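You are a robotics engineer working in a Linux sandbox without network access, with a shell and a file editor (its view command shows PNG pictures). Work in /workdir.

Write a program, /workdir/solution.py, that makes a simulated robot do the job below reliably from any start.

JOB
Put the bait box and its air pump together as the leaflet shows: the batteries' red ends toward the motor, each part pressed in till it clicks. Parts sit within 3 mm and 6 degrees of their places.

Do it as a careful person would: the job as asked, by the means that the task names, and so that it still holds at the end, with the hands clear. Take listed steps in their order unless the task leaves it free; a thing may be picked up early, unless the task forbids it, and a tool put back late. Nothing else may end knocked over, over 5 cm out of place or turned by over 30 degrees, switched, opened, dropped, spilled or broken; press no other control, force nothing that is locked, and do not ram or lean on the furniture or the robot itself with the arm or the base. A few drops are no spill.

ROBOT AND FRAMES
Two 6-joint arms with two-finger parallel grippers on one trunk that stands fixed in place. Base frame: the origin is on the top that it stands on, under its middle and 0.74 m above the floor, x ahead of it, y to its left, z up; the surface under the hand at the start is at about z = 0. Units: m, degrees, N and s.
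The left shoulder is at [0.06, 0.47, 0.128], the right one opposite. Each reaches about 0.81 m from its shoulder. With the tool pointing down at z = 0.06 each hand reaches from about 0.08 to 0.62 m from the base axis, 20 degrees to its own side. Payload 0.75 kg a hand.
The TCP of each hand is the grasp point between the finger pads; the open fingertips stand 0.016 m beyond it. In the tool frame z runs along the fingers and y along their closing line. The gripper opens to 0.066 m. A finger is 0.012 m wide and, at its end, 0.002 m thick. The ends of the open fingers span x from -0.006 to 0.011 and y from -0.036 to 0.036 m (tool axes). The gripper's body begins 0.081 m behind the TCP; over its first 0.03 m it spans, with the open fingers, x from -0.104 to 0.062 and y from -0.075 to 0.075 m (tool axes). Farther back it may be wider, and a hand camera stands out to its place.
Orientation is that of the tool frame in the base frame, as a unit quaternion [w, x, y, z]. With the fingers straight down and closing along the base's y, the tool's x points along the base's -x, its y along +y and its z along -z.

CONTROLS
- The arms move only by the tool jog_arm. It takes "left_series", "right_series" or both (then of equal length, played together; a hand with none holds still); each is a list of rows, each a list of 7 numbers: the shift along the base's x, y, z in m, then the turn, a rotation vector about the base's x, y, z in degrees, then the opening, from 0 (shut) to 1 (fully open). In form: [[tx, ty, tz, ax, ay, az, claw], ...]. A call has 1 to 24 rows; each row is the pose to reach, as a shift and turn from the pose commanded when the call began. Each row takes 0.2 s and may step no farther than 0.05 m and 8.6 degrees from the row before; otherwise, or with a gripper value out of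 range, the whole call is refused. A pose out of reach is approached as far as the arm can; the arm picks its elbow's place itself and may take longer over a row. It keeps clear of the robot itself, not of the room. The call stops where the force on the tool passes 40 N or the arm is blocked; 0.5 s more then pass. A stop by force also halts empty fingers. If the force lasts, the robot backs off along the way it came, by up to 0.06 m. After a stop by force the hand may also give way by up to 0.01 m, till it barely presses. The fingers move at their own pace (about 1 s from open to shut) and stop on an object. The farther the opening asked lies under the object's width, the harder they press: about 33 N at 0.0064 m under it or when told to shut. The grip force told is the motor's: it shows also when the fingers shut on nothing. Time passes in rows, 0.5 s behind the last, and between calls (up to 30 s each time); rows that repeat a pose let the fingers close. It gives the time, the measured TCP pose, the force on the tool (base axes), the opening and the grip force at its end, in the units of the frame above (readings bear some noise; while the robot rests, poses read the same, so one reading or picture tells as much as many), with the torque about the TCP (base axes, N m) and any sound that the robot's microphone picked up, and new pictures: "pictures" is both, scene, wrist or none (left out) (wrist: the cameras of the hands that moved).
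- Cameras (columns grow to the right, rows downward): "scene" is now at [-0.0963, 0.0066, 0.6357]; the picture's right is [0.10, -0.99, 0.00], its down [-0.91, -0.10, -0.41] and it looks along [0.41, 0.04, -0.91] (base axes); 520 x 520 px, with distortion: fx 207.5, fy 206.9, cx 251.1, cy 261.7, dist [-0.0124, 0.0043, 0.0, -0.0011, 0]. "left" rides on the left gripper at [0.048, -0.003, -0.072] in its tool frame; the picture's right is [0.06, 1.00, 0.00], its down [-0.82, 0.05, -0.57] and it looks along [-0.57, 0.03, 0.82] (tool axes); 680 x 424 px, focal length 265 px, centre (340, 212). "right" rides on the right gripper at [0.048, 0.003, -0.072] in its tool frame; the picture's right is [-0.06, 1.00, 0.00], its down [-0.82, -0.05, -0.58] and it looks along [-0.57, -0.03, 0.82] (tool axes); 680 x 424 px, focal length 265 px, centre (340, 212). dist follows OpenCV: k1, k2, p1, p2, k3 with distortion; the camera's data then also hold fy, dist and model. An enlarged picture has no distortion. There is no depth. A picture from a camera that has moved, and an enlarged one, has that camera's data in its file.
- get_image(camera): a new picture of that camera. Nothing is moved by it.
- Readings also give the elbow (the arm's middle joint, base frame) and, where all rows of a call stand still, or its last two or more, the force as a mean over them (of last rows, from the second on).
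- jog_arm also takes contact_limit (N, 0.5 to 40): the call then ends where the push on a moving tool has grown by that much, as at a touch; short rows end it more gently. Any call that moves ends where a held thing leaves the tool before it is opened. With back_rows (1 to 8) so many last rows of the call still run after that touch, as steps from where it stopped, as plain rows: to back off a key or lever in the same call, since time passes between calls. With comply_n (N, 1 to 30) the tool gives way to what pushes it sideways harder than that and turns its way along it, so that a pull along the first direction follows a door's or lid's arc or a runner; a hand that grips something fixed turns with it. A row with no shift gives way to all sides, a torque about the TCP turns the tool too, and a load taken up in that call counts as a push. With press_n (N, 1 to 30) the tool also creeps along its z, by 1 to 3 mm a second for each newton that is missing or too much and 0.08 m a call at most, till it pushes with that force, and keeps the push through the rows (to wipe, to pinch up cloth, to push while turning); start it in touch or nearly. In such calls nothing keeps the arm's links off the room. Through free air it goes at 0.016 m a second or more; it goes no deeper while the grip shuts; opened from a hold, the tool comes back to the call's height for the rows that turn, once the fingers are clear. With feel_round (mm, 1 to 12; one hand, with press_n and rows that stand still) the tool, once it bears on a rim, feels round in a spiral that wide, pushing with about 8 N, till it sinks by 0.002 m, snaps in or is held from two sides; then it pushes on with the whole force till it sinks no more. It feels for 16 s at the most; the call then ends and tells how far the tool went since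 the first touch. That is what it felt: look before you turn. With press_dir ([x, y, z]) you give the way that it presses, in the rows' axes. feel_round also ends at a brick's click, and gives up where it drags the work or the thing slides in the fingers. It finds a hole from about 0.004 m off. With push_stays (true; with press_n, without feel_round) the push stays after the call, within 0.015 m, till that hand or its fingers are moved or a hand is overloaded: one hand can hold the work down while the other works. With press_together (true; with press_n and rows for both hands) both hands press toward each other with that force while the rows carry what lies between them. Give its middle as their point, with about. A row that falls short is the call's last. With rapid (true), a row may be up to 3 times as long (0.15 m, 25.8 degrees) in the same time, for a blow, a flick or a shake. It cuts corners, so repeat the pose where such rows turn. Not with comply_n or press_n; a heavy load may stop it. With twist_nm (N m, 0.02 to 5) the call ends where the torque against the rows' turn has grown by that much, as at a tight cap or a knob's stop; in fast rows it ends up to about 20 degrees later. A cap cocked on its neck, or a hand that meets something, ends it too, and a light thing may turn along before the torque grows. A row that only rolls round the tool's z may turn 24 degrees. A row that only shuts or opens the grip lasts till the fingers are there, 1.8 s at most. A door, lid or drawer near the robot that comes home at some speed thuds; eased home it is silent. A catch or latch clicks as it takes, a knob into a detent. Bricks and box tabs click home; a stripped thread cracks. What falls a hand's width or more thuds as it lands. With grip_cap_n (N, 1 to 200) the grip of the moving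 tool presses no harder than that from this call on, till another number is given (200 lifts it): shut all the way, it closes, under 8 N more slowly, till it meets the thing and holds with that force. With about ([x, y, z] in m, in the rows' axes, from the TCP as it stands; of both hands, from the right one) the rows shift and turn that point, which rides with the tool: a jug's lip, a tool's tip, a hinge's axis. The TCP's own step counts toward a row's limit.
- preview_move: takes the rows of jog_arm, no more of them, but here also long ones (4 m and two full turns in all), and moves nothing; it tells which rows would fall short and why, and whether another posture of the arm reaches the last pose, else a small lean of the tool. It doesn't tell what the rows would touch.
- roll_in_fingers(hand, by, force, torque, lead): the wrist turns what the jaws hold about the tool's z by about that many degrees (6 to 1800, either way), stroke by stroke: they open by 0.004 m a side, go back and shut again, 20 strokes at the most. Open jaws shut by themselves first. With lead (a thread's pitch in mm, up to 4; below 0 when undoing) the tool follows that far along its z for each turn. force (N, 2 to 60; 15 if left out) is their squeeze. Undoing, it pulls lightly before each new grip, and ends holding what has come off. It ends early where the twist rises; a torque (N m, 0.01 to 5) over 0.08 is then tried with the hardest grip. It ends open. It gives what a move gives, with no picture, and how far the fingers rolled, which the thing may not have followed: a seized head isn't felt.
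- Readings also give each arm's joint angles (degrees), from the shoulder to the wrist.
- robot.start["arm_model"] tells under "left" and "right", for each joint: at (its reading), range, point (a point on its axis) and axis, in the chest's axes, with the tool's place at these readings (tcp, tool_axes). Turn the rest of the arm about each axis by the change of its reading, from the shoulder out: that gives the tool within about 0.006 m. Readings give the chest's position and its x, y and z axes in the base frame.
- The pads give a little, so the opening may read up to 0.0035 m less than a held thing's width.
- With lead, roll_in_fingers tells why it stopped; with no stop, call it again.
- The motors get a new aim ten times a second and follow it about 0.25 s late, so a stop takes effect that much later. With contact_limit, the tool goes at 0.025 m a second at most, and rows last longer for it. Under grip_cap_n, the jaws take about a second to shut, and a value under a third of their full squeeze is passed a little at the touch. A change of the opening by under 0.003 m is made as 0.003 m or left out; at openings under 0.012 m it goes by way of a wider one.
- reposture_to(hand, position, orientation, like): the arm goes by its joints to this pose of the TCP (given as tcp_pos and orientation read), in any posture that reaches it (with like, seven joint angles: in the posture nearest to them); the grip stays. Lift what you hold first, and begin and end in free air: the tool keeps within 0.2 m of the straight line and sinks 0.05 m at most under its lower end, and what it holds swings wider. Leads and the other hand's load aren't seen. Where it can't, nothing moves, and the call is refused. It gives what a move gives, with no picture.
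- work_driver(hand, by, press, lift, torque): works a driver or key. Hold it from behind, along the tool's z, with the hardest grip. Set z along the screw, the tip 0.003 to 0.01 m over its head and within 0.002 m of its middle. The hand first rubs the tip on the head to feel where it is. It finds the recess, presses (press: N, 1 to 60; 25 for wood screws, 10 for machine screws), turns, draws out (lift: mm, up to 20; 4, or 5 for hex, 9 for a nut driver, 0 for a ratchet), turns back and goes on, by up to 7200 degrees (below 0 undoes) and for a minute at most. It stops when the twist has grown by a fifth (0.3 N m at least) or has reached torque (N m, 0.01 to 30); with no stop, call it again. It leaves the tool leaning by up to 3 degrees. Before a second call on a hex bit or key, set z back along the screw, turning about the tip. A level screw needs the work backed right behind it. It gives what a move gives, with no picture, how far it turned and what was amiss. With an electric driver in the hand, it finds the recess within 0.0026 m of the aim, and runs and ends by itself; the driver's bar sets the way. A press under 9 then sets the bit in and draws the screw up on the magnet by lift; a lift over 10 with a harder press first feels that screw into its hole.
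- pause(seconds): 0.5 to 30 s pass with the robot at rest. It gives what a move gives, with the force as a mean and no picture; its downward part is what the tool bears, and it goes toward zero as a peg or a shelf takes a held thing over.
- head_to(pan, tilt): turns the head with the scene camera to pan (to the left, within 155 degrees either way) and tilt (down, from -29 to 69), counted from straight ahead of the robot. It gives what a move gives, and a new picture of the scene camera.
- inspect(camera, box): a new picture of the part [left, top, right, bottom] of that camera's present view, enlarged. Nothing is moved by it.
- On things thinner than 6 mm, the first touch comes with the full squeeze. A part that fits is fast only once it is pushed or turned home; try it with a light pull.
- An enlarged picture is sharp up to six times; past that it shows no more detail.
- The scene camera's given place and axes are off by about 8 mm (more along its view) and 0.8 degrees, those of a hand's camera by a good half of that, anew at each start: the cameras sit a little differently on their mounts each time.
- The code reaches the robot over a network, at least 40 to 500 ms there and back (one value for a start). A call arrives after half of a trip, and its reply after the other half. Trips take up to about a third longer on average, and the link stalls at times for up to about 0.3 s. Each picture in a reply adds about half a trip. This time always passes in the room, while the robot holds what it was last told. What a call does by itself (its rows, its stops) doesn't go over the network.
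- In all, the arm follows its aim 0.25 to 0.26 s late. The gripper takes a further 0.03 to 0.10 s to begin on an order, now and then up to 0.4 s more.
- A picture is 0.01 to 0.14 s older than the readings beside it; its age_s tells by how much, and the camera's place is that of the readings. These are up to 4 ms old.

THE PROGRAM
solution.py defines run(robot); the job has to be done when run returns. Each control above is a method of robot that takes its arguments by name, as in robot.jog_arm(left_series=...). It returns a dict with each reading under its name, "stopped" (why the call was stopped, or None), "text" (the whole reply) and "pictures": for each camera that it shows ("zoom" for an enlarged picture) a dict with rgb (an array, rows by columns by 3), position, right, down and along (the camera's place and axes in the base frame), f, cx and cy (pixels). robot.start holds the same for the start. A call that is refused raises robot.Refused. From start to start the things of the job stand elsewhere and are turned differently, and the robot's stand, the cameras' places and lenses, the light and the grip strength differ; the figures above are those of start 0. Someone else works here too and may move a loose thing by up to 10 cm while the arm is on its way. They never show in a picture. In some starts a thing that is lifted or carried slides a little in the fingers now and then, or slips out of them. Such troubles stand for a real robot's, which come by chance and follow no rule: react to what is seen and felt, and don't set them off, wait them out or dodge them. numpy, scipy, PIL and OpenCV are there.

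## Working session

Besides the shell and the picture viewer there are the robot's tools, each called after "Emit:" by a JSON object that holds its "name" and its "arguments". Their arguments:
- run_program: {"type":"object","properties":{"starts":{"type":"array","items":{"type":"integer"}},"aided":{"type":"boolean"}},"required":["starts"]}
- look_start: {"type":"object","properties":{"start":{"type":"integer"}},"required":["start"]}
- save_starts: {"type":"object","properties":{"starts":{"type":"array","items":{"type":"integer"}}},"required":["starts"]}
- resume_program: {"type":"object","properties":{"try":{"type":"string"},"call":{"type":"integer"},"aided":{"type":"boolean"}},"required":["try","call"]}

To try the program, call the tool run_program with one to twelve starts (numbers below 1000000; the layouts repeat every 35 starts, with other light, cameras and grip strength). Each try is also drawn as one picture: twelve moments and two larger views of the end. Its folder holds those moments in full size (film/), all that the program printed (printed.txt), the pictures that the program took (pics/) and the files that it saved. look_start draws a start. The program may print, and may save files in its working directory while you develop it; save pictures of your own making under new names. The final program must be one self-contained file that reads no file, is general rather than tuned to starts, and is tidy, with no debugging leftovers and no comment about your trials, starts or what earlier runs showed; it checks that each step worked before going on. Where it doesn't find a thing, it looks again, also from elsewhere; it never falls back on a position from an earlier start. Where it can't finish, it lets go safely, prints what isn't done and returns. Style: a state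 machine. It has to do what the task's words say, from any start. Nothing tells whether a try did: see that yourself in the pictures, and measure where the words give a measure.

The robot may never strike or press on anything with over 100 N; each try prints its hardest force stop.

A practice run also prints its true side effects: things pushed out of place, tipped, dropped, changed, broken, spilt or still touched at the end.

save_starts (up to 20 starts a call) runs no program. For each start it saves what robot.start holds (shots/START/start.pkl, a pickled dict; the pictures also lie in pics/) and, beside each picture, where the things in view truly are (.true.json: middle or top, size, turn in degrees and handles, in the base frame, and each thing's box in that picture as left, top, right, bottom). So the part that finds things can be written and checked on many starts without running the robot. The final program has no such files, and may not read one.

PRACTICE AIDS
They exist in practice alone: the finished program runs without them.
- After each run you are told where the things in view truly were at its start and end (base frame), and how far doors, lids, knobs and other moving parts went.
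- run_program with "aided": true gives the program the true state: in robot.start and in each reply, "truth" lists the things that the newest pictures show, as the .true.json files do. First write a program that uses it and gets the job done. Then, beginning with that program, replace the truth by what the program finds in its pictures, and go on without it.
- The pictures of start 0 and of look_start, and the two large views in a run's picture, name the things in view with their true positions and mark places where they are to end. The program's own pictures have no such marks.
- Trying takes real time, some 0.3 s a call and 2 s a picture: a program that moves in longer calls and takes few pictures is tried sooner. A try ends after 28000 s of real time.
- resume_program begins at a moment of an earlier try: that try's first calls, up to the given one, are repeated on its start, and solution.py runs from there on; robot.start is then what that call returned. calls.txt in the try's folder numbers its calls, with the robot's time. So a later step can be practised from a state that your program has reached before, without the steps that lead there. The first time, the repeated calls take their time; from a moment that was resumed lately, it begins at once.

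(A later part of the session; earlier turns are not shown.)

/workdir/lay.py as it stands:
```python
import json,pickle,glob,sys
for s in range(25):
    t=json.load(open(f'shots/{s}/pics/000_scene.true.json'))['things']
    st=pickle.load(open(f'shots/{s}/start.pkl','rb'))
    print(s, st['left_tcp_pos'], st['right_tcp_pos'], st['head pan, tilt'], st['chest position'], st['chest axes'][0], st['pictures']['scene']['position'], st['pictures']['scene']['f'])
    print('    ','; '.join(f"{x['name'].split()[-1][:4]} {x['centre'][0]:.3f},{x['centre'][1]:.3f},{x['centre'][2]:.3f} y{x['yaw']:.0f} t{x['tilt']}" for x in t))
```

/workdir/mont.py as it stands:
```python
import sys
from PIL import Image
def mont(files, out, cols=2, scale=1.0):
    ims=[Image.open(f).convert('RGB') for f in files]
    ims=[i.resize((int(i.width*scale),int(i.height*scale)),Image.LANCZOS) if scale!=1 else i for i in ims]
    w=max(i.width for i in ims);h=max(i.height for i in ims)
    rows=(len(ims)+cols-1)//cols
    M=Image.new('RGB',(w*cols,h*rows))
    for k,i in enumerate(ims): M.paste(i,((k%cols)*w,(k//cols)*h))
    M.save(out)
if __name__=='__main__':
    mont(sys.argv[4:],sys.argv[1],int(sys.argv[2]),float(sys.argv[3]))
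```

```bash
cd /workdir && cat ex/dev.py ex/base.py ex/t6.py ex/dims.py; cat solution.py | tail -80; python3 lay.py
```

```text
import pickle,json,time,glob,sys,os
os.chdir('/workdir')
for f in sorted(glob.glob('src/[a-e]_*.py')): exec(compile(open(f).read(),f,'exec'))
_d=open('ex/dims.py').read(); exec(_d[_d.index('def rest'):_d.index('P0.update')]); exec(open('ex/opt.py').read())
np.set_printoptions(precision=2,suppress=True,linewidth=200)
U=np.r_[[MM]*3,[DEG]*3]
def toolof(st,h):
    q=st[h+'_orientation']; return pose(st[h+'_tcp_pos'],Rotation.from_quat([*q[1:],q[0]]).as_matrix())
def finger_mask(v,tool,w):
    m=np.zeros(v.rgb.shape[:2],np.uint8)
    for s in (1,-1):
        for h in Finger(s,w).hulls:
            cv2.fillConvexPoly(m,cv2.convexHull(np.clip(v.project(carry(tool,h))[0],-9e3,9e3).astype(np.int32)),1)
    return cv2.dilate(m,np.ones((7,7),np.uint8))>0
import numpy as np, pickle
from PIL import Image
from scipy.spatial.transform import Rotation as Rot
np.set_printoptions(precision=4, suppress=True, linewidth=200)
def rv(v): return Rot.from_rotvec(np.asarray(v,float), degrees=True).as_matrix()
def q2R(q): return Rot.from_quat([q[1],q[2],q[3],q[0]]).as_matrix()
DOWN=np.diag([-1.,1,-1])
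def tool_(yaw, pitch=0): return rv([0,0,yaw])@rv([0,-pitch,0])@DOWN
class Bot:
    def __init__(s, robot):
        s.r=robot; s.st=dict(robot.start); s.claw={'left':1.,'right':1.}; s.n=0; s.log=[]
    def upd(s,r):
        s.st.update(r); return r
    def pose(s,h): return np.array(s.st[h+'_tcp_pos']), q2R(s.st[h+'_orientation'])
    def show(s,h,tag=''):
        st=s.st
        print(tag, 't',st['clock'], h, st[h+'_tcp_pos'], np.round(Rot.from_matrix(s.pose(h)[1]@DOWN.T).as_rotvec(degrees=True),1), 'F',st[h+'_force'],'w',st[h+'_grip_width'],st[h+'_gripper_force'],'q',st[h+'_joint angles'],st['stopped'])
    def jog(s,h,d=(0,0,0),r=(0,0,0),claw=None,n=None,hold=0,**kw):
        d=np.array(d,float); r=np.array(r,float)
        if claw is not None: s.claw[h]=claw
        n=n or max(1,int(np.ceil(max(np.linalg.norm(d)/0.035,np.linalg.norm(r)/8))))
        k=int(np.ceil((n+hold)/24)); n=int(np.ceil(n/k))
        for i in range(k):
            rows=[[*(d/k*(j+1)/n),*(r/k*(j+1)/n),s.claw[h]] for j in range(n)]
            if i==k-1: rows+= [rows[-1]]*hold
            res=s.upd(s.r.jog_arm(**{h+'_series':[[float(x) for x in w] for w in rows[:24]]},**kw))
        return res
    def go(s,h,p,R,**kw):
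        p0,R0=s.pose(h)
        return s.jog(h,np.array(p)-p0,Rot.from_matrix(R@R0.T).as_rotvec(degrees=True),**kw)
    def pic(s,cam,name,box=None):
        r=s.r.inspect(camera=cam,box=[int(x) for x in box]) if box is not None else s.r.get_image(camera=cam)
        p=r['pictures']['zoom' if box is not None else cam]
        Image.fromarray(p['rgb']).save(name+'.png')
        pickle.dump(dict(pic=p,st={k:v for k,v in s.st.items() if k!='pictures'},truth=r.get('truth')),open(name+'.pkl','wb'))
        return p
    def aim(s,h,target,dist,yaw,pitch):
        R=tool_(yaw,pitch)
        sy=-1 if h=='left' else 1
        al=np.array([-0.57,-0.03*sy,0.82]); dn=np.array([-0.82,-0.05*sy,-0.57])
        v=al-0.42*dn; v/=np.linalg.norm(v)
        c=np.array(target)-dist*(R@v)
        return c-R@np.array([0.048,0.003*sy,-0.072]),R
def proj(p,X):
    d=np.array(X)-p['position']; z=d@p['along']
    return np.array([p['cx']+p['f']*(d@p['right'])/z, p['cy']+p['f']*(d@p['down'])/z]),z
def view(b,h,name,target,dist,yaw,pitch,rad):
    p,R=b.aim(h,target,dist,yaw,pitch)
    if p[2]<0.04: print('too low',name,p); return
    b.go(h,p,R); b.show(h,name)
    pic=b.pic(h,name); uv,z=proj(pic,target); r=pic['f']*rad/z
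    b.pic(h,name+'z',[max(0,uv[0]-1.6*r),max(0,uv[1]-r),min(680,uv[0]+1.6*r),min(424,uv[1]+r)])
exec(open('/workdir/ex/dev.py').read())
out={};ims=[]
for s in (0,13,20):
    T=json.load(open(f'shots/{s}/pics/000_scene.true.json'))['things']
    W=[Body(NAMES[t['name']],SHAPES[NAMES[t['name']]],rest(NAMES[t['name']],t)) for t in T if t['name'] in NAMES and 'pipe' not in t['name']]
    V=[]
    for h in ('left','right'):
        d=pickle.load(open(f'runs/007_start{s}/{h}f.pkl','rb')); v=View(d['pic']); v.frame=inverse(toolof(d['st'],h))@v.frame
        r=fit([Body('f',[Finger(1,.066),Finger(-1,.066)])],np.eye(4),information(3.5*MM,.4*DEG),[v]); mount=inverse(r.frame)@v.frame
        print(s,h,r.share,difference(r.frame,np.eye(4))/U); corr=np.eye(4)
        for f in sorted(glob.glob(f'runs/007_start{s}/{h}[0-9]*.pkl')):
            d=pickle.load(open(f,'rb')); v=View(d['pic']); F=toolof(d['st'],h); v.frame=F@mount; v.masked=finger_mask(v,F,.066)
            if len(V)==0: im=v.rgb.copy(); im[v.masked]=im[v.masked]//2+[0,60,0]; ims.append(im)
            r=fit(W,F,information(6*MM,3.5*DEG),[v]); true=F@inverse(r.frame)@F; v.frame=true@mount
            V.append(dict(f=f,h=h,v=v,F=F,true=true,mount=mount,q=np.radians(d['st'][h+'_joint angles'])[JOINTS],share=r.share))
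    for it in range(5):
        good=[o['v'] for o in V if o['share']>.6 and '_' not in o['f'].split('/')[-1]]
        for i,b in enumerate(W):
            r=fit([b],b.frame,information([2*MM,2*MM,.01*MM],[.002*DEG,.002*DEG,1*DEG]),good,[c for c in W if c is not b],search=False); W[i]=b.at(r.frame)
        for o in V:
            r=fit(W,o['true'],information(4*MM,2*DEG),[o['v']],search=it==2); o['true']=o['true']@inverse(r.frame)@o['true']; o['v'].frame=o['true']@o['mount']; o['share']=r.share; o['sd']=np.sqrt(np.diag(np.linalg.inv(r.evidence+information(.1,1))))
    for o in V:
        if s==0: print(o['f'][-12:],'%.2f'%o['share'],difference(o['true'],o['F'])/U,o['sd']/U,o['q']/DEG)
    ims.append(overlay(V[3]['v'],W))
    out[s]=[{k:o[k] for k in o if k!='v'} for o in V]
pickle.dump(out,open('/tmp/kin.pkl','wb')); tile(ims,'v/a.png')
P0=dict(lx=202,ly=142,lc=14,lz0=8,lz1=14,bhx=-58,bhy=-30,bhd=44,shx=60,shy=-32,shd=20,hx=12,hy0=-48,hy1=-8,hz=38,hb=3,
  bx=200,by=140,bc=15,bz0=78,bz1=85,bb=2,wx=194,wy=134,wc=12,wb=4,
  px=164,py=40,pz=10,pb=1.5,mx0=42,mx1=80,my=36,mz=43,mb=3,nx=61,
  cx0=-78,cx1=-21,cx2=36,cw=3,cy=33,cz=38,cs=9,csz=30,
  bd=26,b0=-24.3,b1=12.5,b2=23.5,
  vx=120,vy=40,vz=33,vb=0.8,
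  gd=54,g0=8,g1=11.5,gk=20,g2=29,gs=42,
  iw=12,iy0=-6,iy1=73,iz0=128,iz1=140,ib=2.5,td=6,sy=66,sd=14,sz=114)
def shapes(P):
    globals().update(P)
    S={}
    S['lid']=[block(GREEN,(-lx/2,lx/2),(-ly/2,ly/2),(lz0,lz1),corner=lc,holes=(post(GREEN,bhx,bhy,(lz0-.01,lz1+.01),bhd),post(GREEN,shx,shy,(lz0-.01,lz1+.01),shd))),
        block(GREEN,(-hx/2,hx/2),(hy0,hy1),(lz1-3,hz),bevel=hb)]
    S['box']=[block(PALE,(-bx/2,bx/2),(-by/2,by/2),(bz0,bz1),corner=bc,bevel=bb),block(PALE,(-wx/2,wx/2),(-wy/2,wy/2),(0,bz1-2),corner=wc,bevel=wb)]
    S['pump']=[block(YELLOW,(-px/2,px/2),(-py/2,py/2),(0,pz),bevel=pb),block(YELLOW,(mx0,mx1),(-my/2,my/2),(pz,mz),bevel=mb),post(OTHER,nx,0,(mz,55),6,traced=False)]
    for c,(lo,hi) in ((cx0,(0,cs)),(cx1,(-cs,cs)),(cx2,(-cs,0))):
        S['pump']+=[block(DARK,(c-cw/2,c+cw/2),(-cy/2,cy/2),(pz,cz))]+[block(DARK,(c+lo,c+hi),(s*(cy/2-3),s*cy/2),(pz,csz)) for s in (1,-1)]
    S['battery']=[roller(BLUE,(b0,b1),bd),roller(RED,(b1,b2),bd)]
    S['cover']=[block(DARK,(-vx/2,vx/2),(-vy/2,vy/2),(0,vz),bevel=vb)]
    S['plug']=[post(RED,0,0,(g0,g1),gd,bevel=.6),post(RED,0,0,(g1,g2),gk,bevel=.6),post(RED,0,0,(0,g0),gs,bevel=.6)]
    S['pipe']=[block(PALE,(-iw/2,iw/2),(iy0,iy1),(iz0,iz1),bevel=ib),post(PALE,0,0,(50,iz0),td),post(PALE,0,sy,(sz,iz0),sd)]
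    return S
def rest(name,t):
    c=np.array(t['centre']); R=turn(t['yaw']*DEG*Z)
    if name=='pump': R=R@turn(90*DEG*X); return pose(c-R@[0,0,0.0275],R)
    if name=='battery': return pose(c,R)
    if name=='pipe': R=R@turn(-3*DEG*X); return pose(c-R@[0,0.0325,0.07],R)
    return pose(c*[1,1,0],R)
NAMES={'bait box':'box','bait box lid':'lid','air pump':'pump','battery':'battery','battery cover':'cover','air pipe':'pipe','hatch plug':'plug'}
def overlay(view,bodies,others=(),scale=1):
    im=cv2.resize(view.rgb,None,fx=scale,fy=scale,interpolation=cv2.INTER_CUBIC) if scale!=1 else view.rgb.copy()
    e=visible_edges(view,bodies,others)
    if len(e.points)==0: return im
    pix,out,sc=e.projected(); off,s=e.candidates(5)
    ok=((np.abs(off)<2.2*np.hypot(.5,.2*MM*sc)[:,None])&(s>.15)).any(1)
    for p,k in zip(pix,ok): cv2.circle(im,tuple(np.rint(((p+.5)*scale-.5)*8).astype(int)),9,(0,255,255) if k else (255,0,255),-1,cv2.LINE_AA,3)
    return im
def tile(ims,out,cols=2):
    h=max(i.shape[0] for i in ims); w=max(i.shape[1] for i in ims); M=np.zeros((h*((len(ims)+cols-1)//cols),w*cols,3),np.uint8)
    for k,i in enumerate(ims): M[k//cols*h:k//cols*h+i.shape[0],k%cols*w:k%cols*w+i.shape[1]]=i
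    cv2.imwrite(out,M[...,::-1])
P0.update(bhx=-52,bhy=-26,bhd=44,shx=61,shy=-28,shd=22,hx0=4,hx1=16,hy0=-40,hy1=2,cx0=-76,cx1=-20.5,cx2=34.5,cw=3,cy=33,cz=29.5,cs=9.5,csz=23.5,mx0=41,mx1=81,mz=43,sy=66)
_old=shapes
def shapes(P):
    S=_old(P)
    S['lid'][1]=block(GREEN,(hx0,hx1),(hy0,hy1),(lz1-3,hz),bevel=hb)
    return S
P0.update(lc=13,lz0=7,bhd=45,shd=23,hx0=4,hx1=16,pb=2,mx0=40,mx1=82,my=40,mz=44,mb=4,cx0=-77.3,cx1=-22,cx2=33.3,cw=2.5,cy=32,cz=30,cs=9.4,csz=24,bb=3,bc=14)
_old2=shapes
def shapes(P):
    S=_old2(P)
    S['box']=[block(PALE,(-bx/2,bx/2),(-by/2,by/2),(0,bz1),corner=bc,bevel=bb)]
    return S
    """Information matrix of a pose from its standard deviations along and about the base axes."""
    return np.diag(1 / np.r_[np.broadcast_to(shift, 3), np.broadcast_to(rotation, 3)] ** 2)


# ---------------------------------------------------------------- arm kinematics

DOWN = np.diag([-1.0, 1.0, -1.0])
JOINTS = [0, 1, 3, 4, 5, 6]


def pointing(yaw, pitch=0.0):
    """Tool axes: fingers down, then leaned by pitch about the closing line, then turned by yaw."""
    return turn(yaw * Z) @ turn(-pitch * Y) @ DOWN


class Kinematics:
    """A six-joint arm with a spherical wrist, built from the robot's own model of it."""

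    def __init__(self, model, chest):
        self.rest = np.radians(model['at'])[JOINTS]
        self.limits = np.radians(model['range'])[JOINTS]
        self.points = np.array(model['point'])[JOINTS] + chest
        self.axes = unit(np.array(model['axis'])[JOINTS])
        self.tool = pose(model['tcp'] + chest, Rotation.from_matrix(np.transpose(model['tool_axes'])).as_matrix())
        self.shoulder, elbow, wrist = self.points[[1, 2, 4]]
        self.mirror = np.sign(self.axes[0, 2])
        self.upper, self.fore = norm(elbow - self.shoulder), norm(wrist - elbow)
        self.hand = norm(self.tool[:3, 3] - wrist)
        outward = np.cross(self.axes[1], Z)
        self.crank = np.arctan2((elbow - self.shoulder) @ outward, (elbow - self.shoulder)[2]) - self.rest[1]

    def forward(self, angles):
        """The tool's pose, and each joint's point and axis."""
        frame, points, axes = np.eye(4), [], []
        for point, axis, angle in zip(self.points, self.axes, angles - self.rest):
            points.append(carry(frame, point))
            axes.append(frame[:3, :3] @ axis)
            rotation = turn(axis * angle)
            frame = frame @ pose(point - rotation @ point, rotation)
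        return frame @ self.tool, np.array(points), np.array(axes)

    def solve(self, tools):
        """Joint angles for tool poses, elbow up and wrist unflipped, and the reach that the arm has to spare."""
        axes = tools[..., :3, :3]
        wrist = tools[..., :3, 3] - self.hand * axes[..., 2] - self.shoulder
        swing, flat, span = np.arctan2(wrist[..., 1], wrist[..., 0]), norm(wrist[..., :2]), norm(wrist)
        lift = np.arccos(np.clip((self.upper ** 2 + span ** 2 - self.fore ** 2) / (2 * self.upper * span), -1, 1))
        bend = np.arccos(np.clip((span ** 2 - self.upper ** 2 - self.fore ** 2) / (2 * self.upper * self.fore), -1, 1))
        upper = np.arctan2(flat, wrist[..., 2]) - lift
        across = np.stack([-np.sin(swing), np.cos(swing), 0 * swing], -1)
        along = np.stack([np.sin(upper + bend) * np.cos(swing), np.sin(upper + bend) * np.sin(swing),
                          np.cos(upper + bend)], -1)
        fingers = axes[..., 2]
        hinge = unit(np.cross(along, fingers))
        roll = np.arctan2((np.cross(across, hinge) * along).sum(-1), (across * hinge).sum(-1))
        spin = np.arctan2((np.cross(hinge, axes[..., 1]) * fingers).sum(-1), (hinge * axes[..., 1]).sum(-1))
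        pitch = np.arccos(np.clip((along * fingers).sum(-1), -1, 1))
        angles = np.stack([self.mirror * swing, upper - self.crank, bend + self.crank,
                           self.mirror * roll, pitch, self.mirror * spin], -1)
        return angles, self.upper + self.fore - span

def run(robot):
    b=Bot(robot); st0=robot.start; rng=np.random.default_rng(1)
    T={t['name']:np.array(t['centre']) for t in st0['truth']}
    for h in ('left','right'):
        K=Kinematics(st0['arm_model'][h],np.array(st0['chest position'])); s=1 if h=='left' else -1
        home=b.pose(h)
        b.go(h,[0.25,0.3*s,0.27],tool_(-45*s)); b.pic(h,h+'f')
        k=0; last=-45*s
        while k<22:
            yaw=last+rng.uniform(-50,50); pitch=rng.uniform(-30,40)
            tg=T['bait box'] if (k%2 or h=='right' and k%4) else T['bait box lid'] if h=='left' else T['air pump']
            p,R=b.aim(h,tg+rng.normal(size=3)*[.02,.02,0],rng.uniform(.22,.36),yaw,pitch)
            q,spare=K.solve(pose(p,R))
            if spare<.02 or p[2]<.17 or p[2]>.3 or abs(q[3])>60*DEG or q[4]<25*DEG or q[4]>120*DEG or abs(q[5])>150*DEG or p[0]<.14 or p[0]>.36: continue
            last=yaw; b.go(h,p,R); b.pic(h,'%s%02d'%(h,k)); k+=1
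            if k in (8,16):
                for j,d in enumerate([(.002,0,0),(.002,0,0),(-.002,0,0),(-.002,0,0),(0,.002,0),(0,-.002,0),(0,0,-.002),(0,0,.002)]):
                    b.jog(h,d); b.show(h,str(d)); b.pic(h,'%s%02d_%d'%(h,k-1,j))
        b.go(h,[0.25,0.3*s,0.27],tool_(-45*s)); b.go(h,[0.3,0.45*s,0.3],tool_(0))
0 [0.3949, 0.4696, 0.2032] [0.2918, -0.4403, 0.3692] [6.0, 65.7] [0.0, -0.0002, 0.128] [1.0, 0.0004, 0.0] [-0.0963  0.0066  0.6357] 207.5
     box 0.191,0.009,0.043 y-178 t0; lid 0.264,0.240,0.019 y-22 t0; pump 0.132,-0.223,0.020 y55 t90; batt 0.365,0.028,0.013 y72 t0; batt 0.313,-0.291,0.013 y130 t43; cove 0.503,0.295,0.017 y-48 t0; pipe 0.464,-0.286,0.077 y-91 t3; plug 0.448,-0.051,0.015 y121 t0; stan 0.430,-0.235,0.025 y-91 t0
1 [0.2879, 0.0113, 0.2402] [0.2761, -0.3147, 0.3572] [1.9, 68.7] [-0.0, 0.0001, 0.128] [1.0, 0.0, 0.0] [-0.1003  0.002   0.6325] 222.1
     box 0.268,0.050,0.043 y169 t0; lid 0.135,0.281,0.019 y13 t0; pump 0.106,-0.173,0.020 y136 t90; batt 0.266,-0.082,0.013 y-34 t0; batt 0.336,-0.116,0.013 y-77 t0; cove 0.354,0.352,0.017 y32 t0; pipe 0.316,-0.303,0.077 y-75 t3; plug 0.093,-0.019,0.015 y103 t0; leaf 0.532,0.021,0.133 y-88 t0; stan 0.269,-0.263,0.025 y-75 t0
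2 [0.287, 0.0294, 0.2403] [0.3092, -0.2816, 0.2956] [13.2, 64.5] [-0.0002, -0.0, 0.1281] [1.0, 0.0004, 0.0] [-0.096  0.015  0.637] 225.1
     box 0.255,0.043,0.043 y-123 t0; lid 0.276,0.313,0.019 y39 t0; pump 0.189,-0.204,0.020 y-88 t90; batt 0.462,-0.261,0.013 y-22 t0; batt 0.420,-0.035,0.013 y109 t0; cove 0.479,0.332,0.017 y2 t0; pipe 0.361,-0.230,0.077 y-92 t3; plug 0.467,0.220,0.015 y-70 t0; stan 0.328,-0.178,0.025 y-92 t0; leaf 0.645,0.032,0.133 y-88 t0
3 [0.3499, 0.0435, 0.2399] [0.305, -0.1774, 0.2861] [10.2, 61.3] [0.0, 0.0001, 0.128] [1.0, 0.0, 0.0] [-0.0909  0.0123  0.6409] 250.8
     box 0.171,0.145,0.043 y15 t0; lid 0.316,0.411,0.019 y131 t0; pump 0.144,-0.232,0.020 y-109 t90; batt 0.156,-0.020,0.013 y73 t0; batt 0.374,-0.072,0.013 y9 t0; cove 0.364,0.202,0.017 y-25 t0; pipe 0.364,-0.225,0.077 y-71 t3; plug 0.282,-0.007,0.015 y77 t0; leaf 0.554,0.000,0.133 y-91 t0; stan 0.314,-0.189,0.025 y-71 t0
4 [0.3465, 0.0655, 0.2406] [0.3557, -0.3454, 0.2425] [5.1, 62.9] [-0.0001, -0.0, 0.1279] [1.0, 0.0, 0.0] [-0.0922  0.0061  0.639 ] 225.3
     box 0.320,0.063,0.043 y24 t0; lid 0.245,0.298,0.019 y-97 t0; pump 0.218,-0.190,0.020 y-35 t90; batt 0.226,-0.341,0.013 y131 t0; batt 0.372,-0.099,0.013 y-106 t0; cove 0.464,0.266,0.017 y-169 t0; pipe 0.435,-0.303,0.077 y-93 t3; plug 0.598,0.268,0.015 y-170 t0; stan 0.403,-0.251,0.025 y-93 t0; leaf 0.579,-0.015,0.133 y-90 t0
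5 [0.29, 0.0048, 0.2403] [0.325, -0.2624, 0.2639] [2.1, 61.0] [-0.0, -0.0001, 0.1279] [1.0, 0.0, 0.0] [-0.0895  0.0025  0.6412] 257.4
     box 0.305,-0.041,0.043 y-4 t0; lid 0.137,0.200,0.019 y-108 t0; pump 0.082,-0.161,0.020 y29 t90; batt 0.230,-0.219,0.013 y111 t0; batt 0.467,-0.093,0.013 y-175 t0; cove 0.575,0.292,0.017 y36 t0; pipe 0.406,-0.307,0.077 y-107 t3; plug 0.340,0.162,0.015 y-15 t0; stan 0.386,-0.249,0.025 y-107 t0; leaf 0.633,-0.066,0.133 y-94 t0
6 [0.3398, 0.0933, 0.2406] [0.2811, -0.2143, 0.3007] [9.5, 51.3] [0.0002, 0.0, 0.1281] [1.0, 0.0, 0.0] [-0.0788  0.0136  0.6543] 267.5
     box 0.337,0.016,0.043 y85 t0; lid 0.221,0.273,0.019 y147 t0; pump 0.239,-0.216,0.020 y-170 t90; batt 0.152,-0.109,0.013 y-89 t0; batt 0.499,0.144,0.013 y-4 t0; cove 0.442,0.437,0.017 y144 t0; pipe 0.466,-0.261,0.077 y-69 t3; plug 0.419,0.248,0.015 y85 t0; stan 0.414,-0.227,0.025 y-69 t0; leaf 0.649,0.040,0.133 y-90 t0
7 [0.2867, 0.0283, 0.2405] [0.3511, -0.2244, 0.242] [7.0, 55.6] [0.0, -0.0, 0.128] [1.0, 0.0, 0.0] [-0.0832  0.0094  0.6482] 270.6
     box 0.293,-0.008,0.043 y-88 t0; lid 0.278,0.303,0.019 y94 t0; pump 0.172,-0.208,0.020 y23 t90; batt 0.164,-0.015,0.013 y-55 t0; batt 0.466,0.051,0.013 y44 t0; cove 0.459,0.198,0.017 y-175 t0; pipe 0.407,-0.238,0.077 y-62 t3; plug 0.492,-0.029,0.015 y76 t0; stan 0.353,-0.211,0.025 y-62 t0; leaf 0.650,0.039,0.133 y-92 t0
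8 [0.3968, 0.4706, 0.3018] [0.3452, -0.4056, 0.3082] [1.5, 58.1] [-0.0, -0.0, 0.128] [1.0, 0.0004, 0.0] [-0.0858  0.0019  0.6448] 263.7
     box 0.217,-0.062,0.043 y144 t0; lid 0.207,0.217,0.019 y-23 t0; pump 0.211,-0.273,0.020 y171 t90; batt 0.498,-0.137,0.013 y-27 t0; batt 0.439,-0.065,0.013 y-156 t0; cove 0.521,0.218,0.017 y175 t0; pipe 0.444,-0.351,0.077 y-96 t3; plug 0.461,0.090,0.015 y-83 t0; stan 0.414,-0.297,0.025 y-96 t0
9 [0.287, 0.0262, 0.2405] [0.3032, -0.2882, 0.2984] [1.4, 53.1] [0.0, -0.0, 0.1281] [1.0, 0.0004, 0.0] [-0.0798  0.002   0.6516] 204.8
     box 0.214,0.046,0.043 y163 t0; lid 0.569,0.378,0.019 y8 t0; pump 0.219,-0.122,0.020 y-162 t90; batt 0.285,-0.405,0.013 y4 t0; batt 0.455,-0.084,0.013 y-51 t0; cove 0.430,0.052,0.017 y77 t0; pipe 0.415,-0.288,0.077 y-108 t3; plug 0.324,0.187,0.015 y175 t0; stan 0.396,-0.229,0.025 y-108 t0; leaf 0.649,0.040,0.133 y-90 t0
10 [0.2878, 0.0161, 0.2397] [0.2847, -0.3066, 0.3568] [-0.8, 57.8] [-0.0001, -0.0001, 0.128] [1.0, 0.0, 0.0] [-0.0853 -0.0011  0.6454] 264.6
     box 0.175,-0.002,0.043 y-86 t0; lid 0.396,0.105,0.019 y78 t0; pump 0.123,-0.225,0.020 y54 t90; batt 0.373,-0.325,0.013 y-98 t0; batt 0.404,-0.242,0.013 y159 t0; cove 0.513,0.267,0.017 y175 t0; pipe 0.468,-0.168,0.077 y-80 t3; plug 0.401,0.404,0.015 y164 t0; stan 0.424,-0.125,0.025 y-80 t0; leaf 0.636,0.003,0.133 y-87 t0
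11 [0.395, 0.471, 0.2031] [0.312, -0.2791, 0.3272] [2.7, 61.2] [0.0001, -0.0, 0.1279] [1.0, 0.0004, 0.0] [-0.0898  0.0034  0.641 ] 204.2
     box 0.203,0.109,0.043 y-18 t0; lid 0.477,0.460,0.019 y153 t0; pump 0.174,-0.336,0.020 y142 t90; batt 0.134,-0.063,0.013 y-78 t0; batt 0.315,-0.082,0.013 y-157 t0; cove 0.421,0.174,0.017 y41 t0; pipe 0.393,-0.296,0.077 y-112 t3; plug 0.357,0.286,0.015 y-121 t0; stan 0.380,-0.236,0.025 y-112 t0
12 [0.2882, 0.0134, 0.243] [0.2604, -0.3278, 0.3561] [9.8, 55.7] [-0.0, 0.0001, 0.128] [1.0, 0.0004, 0.0] [-0.0839  0.0132  0.6481] 207.5
     box 0.222,0.022,0.043 y-7 t0; lid 0.176,0.257,0.019 y66 t0; pump 0.220,-0.244,0.020 y85 t90; batt 0.391,-0.121,0.013 y171 t0; batt 0.251,-0.107,0.013 y32 t0; cove 0.411,0.128,0.017 y-152 t0; pipe 0.449,-0.294,0.077 y-71 t3; plug 0.430,-0.041,0.015 y75 t0; stan 0.399,-0.258,0.025 y-71 t0; leaf 0.649,0.040,0.133 y-90 t0
13 [0.3424, 0.0824, 0.2401] [0.3321, -0.2513, 0.2428] [1.3, 62.7] [-0.0001, -0.0, 0.1281] [1.0, 0.0, 0.0] [-0.0917  0.0015  0.6392] 260.2
     box 0.193,0.001,0.043 y0 t0; lid 0.254,0.228,0.019 y74 t0; pump 0.152,-0.161,0.020 y-21 t90; batt 0.257,-0.288,0.013 y-48 t0; batt 0.338,0.029,0.013 y175 t0; cove 0.445,-0.017,0.017 y141 t0; pipe 0.455,-0.206,0.077 y-79 t3; plug 0.425,0.120,0.015 y111 t0; stan 0.411,-0.163,0.025 y-79 t0; leaf 0.649,0.040,0.133 y-90 t0
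14 [0.3463, 0.0648, 0.2406] [0.39, -0.2874, 0.2423] [3.8, 57.8] [-0.0002, 0.0001, 0.1281] [1.0, 0.0004, 0.0] [-0.0855  0.0049  0.6452] 224.8
     box 0.197,0.097,0.043 y160 t0; lid 0.269,0.344,0.019 y-12 t0; pump 0.320,-0.350,0.020 y47 t90; batt 0.415,-0.225,0.013 y65 t0; batt 0.406,0.026,0.013 y-89 t0; cove 0.504,0.321,0.017 y173 t0; pipe 0.324,-0.172,0.077 y-64 t3; plug 0.408,0.143,0.015 y74 t0; stan 0.270,-0.143,0.025 y-63 t0; leaf 0.655,0.020,0.133 y-89 t0
15 [0.3965, 0.471, 0.2769] [0.3408, -0.3547, 0.2814] [4.1, 58.6] [-0.0001, 0.0001, 0.1281] [1.0, 0.0004, 0.0] [-0.0865  0.0053  0.6442] 237.7
     box 0.296,0.001,0.043 y-90 t0; lid 0.306,0.269,0.019 y-167 t0; pump 0.111,-0.232,0.020 y-93 t90; batt 0.556,-0.247,0.013 y127 t0; batt 0.123,-0.046,0.013 y-150 t0; cove 0.417,0.472,0.017 y140 t0; pipe 0.353,-0.244,0.077 y-76 t3; plug 0.485,-0.123,0.015 y35 t0; stan 0.307,-0.204,0.025 y-76 t0
16 [0.3969, 0.4709, 0.3037] [0.3738, -0.4472, 0.3091] [-8.1, 59.0] [0.0001, -0.0001, 0.128] [1.0, 0.0004, 0.0] [-0.0875 -0.0103  0.6438] 220.0
     box 0.396,-0.079,0.043 y74 t0; lid 0.263,0.214,0.019 y3 t0; pump 0.064,-0.159,0.020 y-9 t90; batt 0.570,-0.304,0.013 y175 t0; batt 0.262,-0.215,0.013 y-82 t0; cove 0.530,0.297,0.017 y73 t0; pipe 0.377,-0.379,0.077 y-108 t3; plug 0.187,-0.020,0.015 y141 t0; stan 0.359,-0.320,0.025 y-108 t0
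17 [0.3956, 0.4714, 0.2034] [0.2579, -0.329, 0.3697] [5.6, 68.3] [0.0001, -0.0, 0.1281] [1.0, 0.0, 0.0] [-0.0999  0.0059  0.6329] 250.7
     box 0.178,-0.010,0.043 y94 t0; lid 0.201,0.293,0.019 y76 t0; pump 0.415,-0.120,0.020 y126 t90; batt 0.065,-0.207,0.013 y161 t0; batt 0.322,-0.371,0.013 y47 t0; cove 0.379,0.093,0.017 y21 t0; pipe 0.307,-0.287,0.077 y-104 t3; plug 0.357,0.267,0.015 y167 t0; stan 0.285,-0.230,0.025 y-104 t0
18 [0.3476, 0.0572, 0.2399] [0.3632, -0.2836, 0.2423] [-3.3, 57.4] [-0.0001, -0.0001, 0.1279] [1.0, 0.0004, 0.0] [-0.0849 -0.0044  0.6458] 229.0
     box 0.321,0.013,0.043 y-99 t0; lid 0.300,0.276,0.019 y88 t0; pump 0.116,-0.253,0.020 y92 t90; batt 0.466,-0.027,0.013 y132 t0; batt 0.157,0.023,0.013 y-42 t0; cove 0.465,0.319,0.017 y117 t0; pipe 0.451,-0.277,0.077 y-104 t3; plug 0.457,0.203,0.015 y148 t0; stan 0.429,-0.220,0.025 y-104 t0; leaf 0.630,-0.007,0.133 y-87 t0
19 [0.3948, 0.4698, 0.2032] [0.3021, -0.3563, 0.3544] [5.0, 64.1] [0.0001, -0.0001, 0.128] [1.0, 0.0004, 0.0] [-0.0938  0.0057  0.6376] 269.6
     box 0.356,0.068,0.043 y-9 t0; lid 0.084,0.188,0.019 y-39 t0; pump 0.083,-0.264,0.020 y41 t90; batt 0.360,-0.360,0.013 y165 t0; batt 0.218,-0.241,0.013 y-155 t0; cove 0.293,0.431,0.017 y-122 t0; pipe 0.415,-0.223,0.077 y-62 t3; plug 0.421,0.241,0.015 y-50 t0; stan 0.360,-0.195,0.025 y-62 t0
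20 [0.3006, 0.4701, 0.3247] [0.2781, -0.3913, 0.3369] [-1.1, 67.2] [0.0002, 0.0001, 0.1279] [1.0, 0.0004, 0.0] [-0.0981 -0.0012  0.634 ] 282.4
     box 0.249,0.003,0.043 y-178 t0; lid 0.069,0.232,0.019 y104 t0; pump 0.217,-0.326,0.020 y-1 t90; batt 0.084,-0.012,0.013 y-112 t0; batt 0.252,-0.434,0.013 y-156 t0; cove 0.278,0.163,0.017 y68 t0; pipe 0.366,-0.257,0.077 y-117 t3; plug 0.426,0.073,0.015 y-157 t0; stan 0.357,-0.196,0.025 y-117 t0
21 [0.2882, 0.0074, 0.2385] [0.3146, -0.3205, 0.3369] [1.4, 56.2] [-0.0001, -0.0001, 0.1281] [1.0, 0.0, 0.0] [-0.0833  0.0019  0.6475] 215.0
     box 0.324,-0.001,0.043 y-12 t0; lid 0.219,0.270,0.019 y-88 t0; pump 0.129,-0.159,0.020 y74 t90; batt 0.131,-0.299,0.013 y170 t0; batt 0.332,-0.388,0.013 y-75 t0; cove 0.430,0.327,0.017 y-125 t0; pipe 0.479,-0.221,0.077 y-58 t3; plug 0.490,0.138,0.015 y-107 t0; stan 0.423,-0.197,0.025 y-58 t0; leaf 0.649,-0.060,0.133 y-90 t0
22 [0.3468, 0.0657, 0.2403] [0.3502, -0.2269, 0.2419] [6.5, 63.4] [0.0001, 0.0001, 0.128] [1.0, 0.0, 0.0] [-0.0931  0.0077  0.6384] 267.5
     box 0.247,0.100,0.043 y169 t0; lid 0.250,0.326,0.019 y-61 t0; pump 0.125,-0.159,0.020 y84 t90; batt 0.230,-0.082,0.013 y145 t0; batt 0.313,-0.036,0.013 y17 t0; cove 0.449,0.355,0.017 y-132 t0; pipe 0.399,-0.306,0.077 y-116 t3; plug 0.413,0.120,0.015 y23 t0; stan 0.389,-0.246,0.025 y-116 t0; leaf 0.584,0.007,0.133 y-90 t0
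23 [0.397, 0.471, 0.2962] [0.3498, -0.487, 0.3023] [-2.1, 63.7] [0.0001, -0.0001, 0.1282] [1.0, 0.0004, 0.0] [-0.0914 -0.0026  0.6344] 269.1
     box 0.235,-0.065,0.043 y165 t0; lid 0.177,0.214,0.019 y120 t0; pump 0.106,-0.214,0.020 y-180 t90; batt 0.331,-0.257,0.017 y104 t10; batt 0.449,-0.175,0.013 y-75 t0; cove 0.378,0.255,0.017 y-131 t0; pipe 0.423,-0.391,0.077 y-83 t3; plug 0.364,0.109,0.015 y66 t0; stan 0.382,-0.345,0.025 y-83 t0
24 [0.3391, 0.0966, 0.2409] [0.3047, -0.1773, 0.242] [8.9, 59.8] [0.0001, 0.0001, 0.128] [1.0, 0.0004, 0.0] [-0.0887  0.0111  0.6427] 272.2
     box 0.267,0.043,0.043 y28 t0; lid 0.253,0.303,0.019 y-175 t0; pump 0.139,-0.143,0.020 y105 t90; batt 0.447,-0.201,0.013 y-111 t0; batt 0.474,-0.044,0.013 y150 t0; cove 0.530,0.382,0.017 y-66 t0; pipe 0.371,-0.213,0.077 y-91 t3; plug 0.445,0.103,0.015 y-39 t0; stan 0.336,-0.162,0.025 y-91 t0; leaf 0.652,0.022,0.133 y-91 t0
```

View /workdir/start0/pics/000_scene.png

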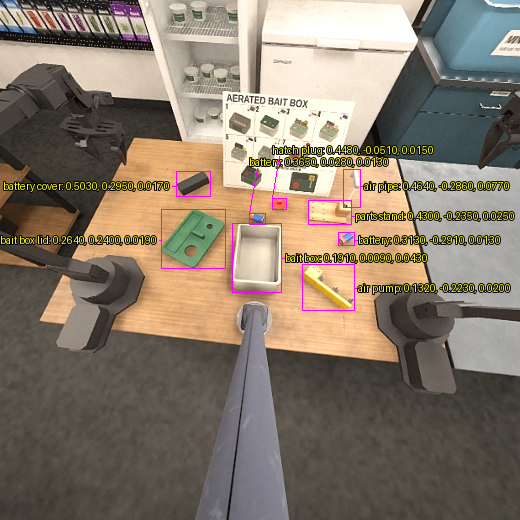

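```bash
cd /workdir && ls runs runs/00[1-3]* v | head -120; cat start0/pics/000_scene.json; ls start0/pics; cat shots/0/pics/000_scene.true.json | head -60
```

```text
runs:
001_start0
004_start0
005_start0
006_start0
007_start0
007_start13
007_start20

runs/001_start0:
calls.txt
film
film.png
pics
printed.txt
solution.py
z_bat.png
z_box.png
z_cover.png
z_l1.png
z_l2.png
z_l3.png
z_l4.png
z_leaf.png
z_lid.png
z_pump.png
z_stand.png

v:
a.png
b.png
cols.png
{"position": [-0.0963, 0.0066, 0.6357], "right": [0.1046, -0.9945, 0.0], "down": [-0.9067, -0.0953, -0.4108], "along": [0.4086, 0.043, -0.9117], "f": 207.5, "cx": 251.1, "cy": 261.7, "fy": 206.9, "dist": [-0.0124, 0.0043, 0.0, -0.0011, 0], "model": "radial", "age_s": 0.077}000_left.json
000_left.png
000_right.json
000_right.png
000_scene.json
000_scene.png
{"time_s": 0.0, "things": [{"name": "bait box", "centre": [0.191, 0.009, 0.043], "size": [0.2, 0.14, 0.085], "yaw": -178.0, "tilt": 0, "foot_top_z": [0.0, 0.085], "box": [232, 223, 281, 292]}, {"name": "bait box lid", "centre": [0.264, 0.24, 0.019], "size": [0.202, 0.142, 0.038], "yaw": -22.0, "tilt": 0, "foot_top_z": [0.0, 0.038], "box": [161, 209, 225, 268]}, {"name": "air pump", "centre": [0.132, -0.223, 0.02], "size": [0.164, 0.04, 0.055], "yaw": 55.0, "tilt": 90, "foot_top_z": [0.0, 0.04], "box": [302, 264, 354, 310]}, {"name": "battery", "centre": [0.365, 0.028, 0.013], "size": [0.05, 0.026, 0.026], "yaw": 72.0, "tilt": 0, "foot_top_z": [0.0, 0.026], "box": [249, 213, 265, 224]}, {"name": "battery", "centre": [0.313, -0.291, 0.013], "size": [0.05, 0.026, 0.026], "yaw": 130.0, "tilt": 43, "foot_top_z": [-0.005, 0.031], "box": [338, 232, 354, 245]}, {"name": "battery cover", "centre": [0.503, 0.295, 0.017], "size": [0.12, 0.04, 0.033], "yaw": -48.0, "tilt": 0, "foot_top_z":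 [0.0, 0.033], "box": [176, 171, 210, 196]}, {"name": "air pipe", "centre": [0.464, -0.286, 0.077], "size": [0.016, 0.081, 0.14], "yaw": -91.0, "tilt": 3, "foot_top_z": [0.005, 0.149], "box": [343, 169, 360, 207]}, {"name": "hatch plug", "centre": [0.448, -0.051, 0.015], "size": [0.054, 0.054, 0.029], "yaw": 121.0, "tilt": 0, "foot_top_z": [0.0, 0.029], "box": [272, 198, 286, 209]}, {"name": "parts stand", "centre": [0.43, -0.235, 0.025], "size": [0.14, 0.09, 0.05], "yaw": -91.0, "tilt": 0, "foot_top_z": [0.0, 0.05], "box": [308, 200, 351, 224]}]}
```

View /workdir/runs/001_start0/z_leaf.png

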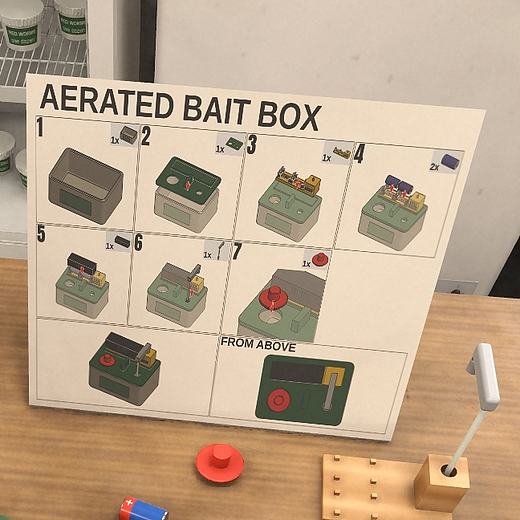

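```bash
cd /workdir && python3 mont.py v/a.png 2 1 runs/001_start0/z_l1.png runs/001_start0/z_l2.png runs/001_start0/z_l3.png runs/001_start0/z_l4.png; ls runs/004_start0 runs/005_start0 runs/006_start0 | tr '\n' ' '
```

```text
runs/004_start0: calls.txt film film.png lid0.pkl lid0.png lid1.pkl lid1.png lid2.pkl lid2.png lidz0.pkl lidz0.png lidz1.pkl lidz1.png lidz2.pkl lidz2.png pics printed.txt pump0.pkl pump0.png pump1.pkl pump1.png pump2.pkl pump2.png pump3.pkl pump3.png pump4.pkl pump4.png pump5.pkl pump5.png pump6.pkl pump6.png pumpz0.pkl pumpz0.png pumpz1.pkl pumpz1.png pumpz2.pkl pumpz2.png pumpz3.pkl pumpz3.png pumpz4.pkl pumpz4.png pumpz5.pkl pumpz5.png pumpz6.pkl pumpz6.png solution.py  runs/005_start0: bat0.pkl bat0.png bat0z.pkl bat0z.png box0.pkl box0.png box0z.pkl box0z.png box1.pkl box1.png box1z.pkl box1z.png calls.txt cov0.pkl cov0.png cov0z.pkl cov0z.png cov1.pkl cov1.png cov1z.pkl cov1z.png film film.png gr0.pkl gr0.png gr1.pkl gr1.png lid3.pkl lid3.png lid3z.pkl lid3z.png lid4.pkl lid4.png lid4z.pkl lid4z.png pics pipe0.pkl pipe0.png pipe0z.pkl pipe0z.png pipe1.pkl pipe1.png pipe1z.pkl pipe1z.png pipe2.pkl pipe2.png pipe2z.pkl pipe2z.png pipe3.pkl pipe3.png pipe3z.pkl pipe3z.png plug0.pkl plug0.png plug0z.pkl plug0z.png printed.txt solution.py  runs/006_start0: calls.txt film film.png fl0.pkl fl0.png fl1.pkl fl1.png fl2.pkl fl2.png fl3.pkl fl3.png fl4.pkl fl4.png flz0.pkl flz0.png flz1.pkl flz1.png flz2.pkl flz2.png flz3.pkl flz3.png flz4.pkl flz4.png g0.pkl g0.png g0z.pkl g0z.png g1z.pkl g1z.png g2z.pkl g2z.png g3z.pkl g3z.png pics printed.txt solution.py 
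```

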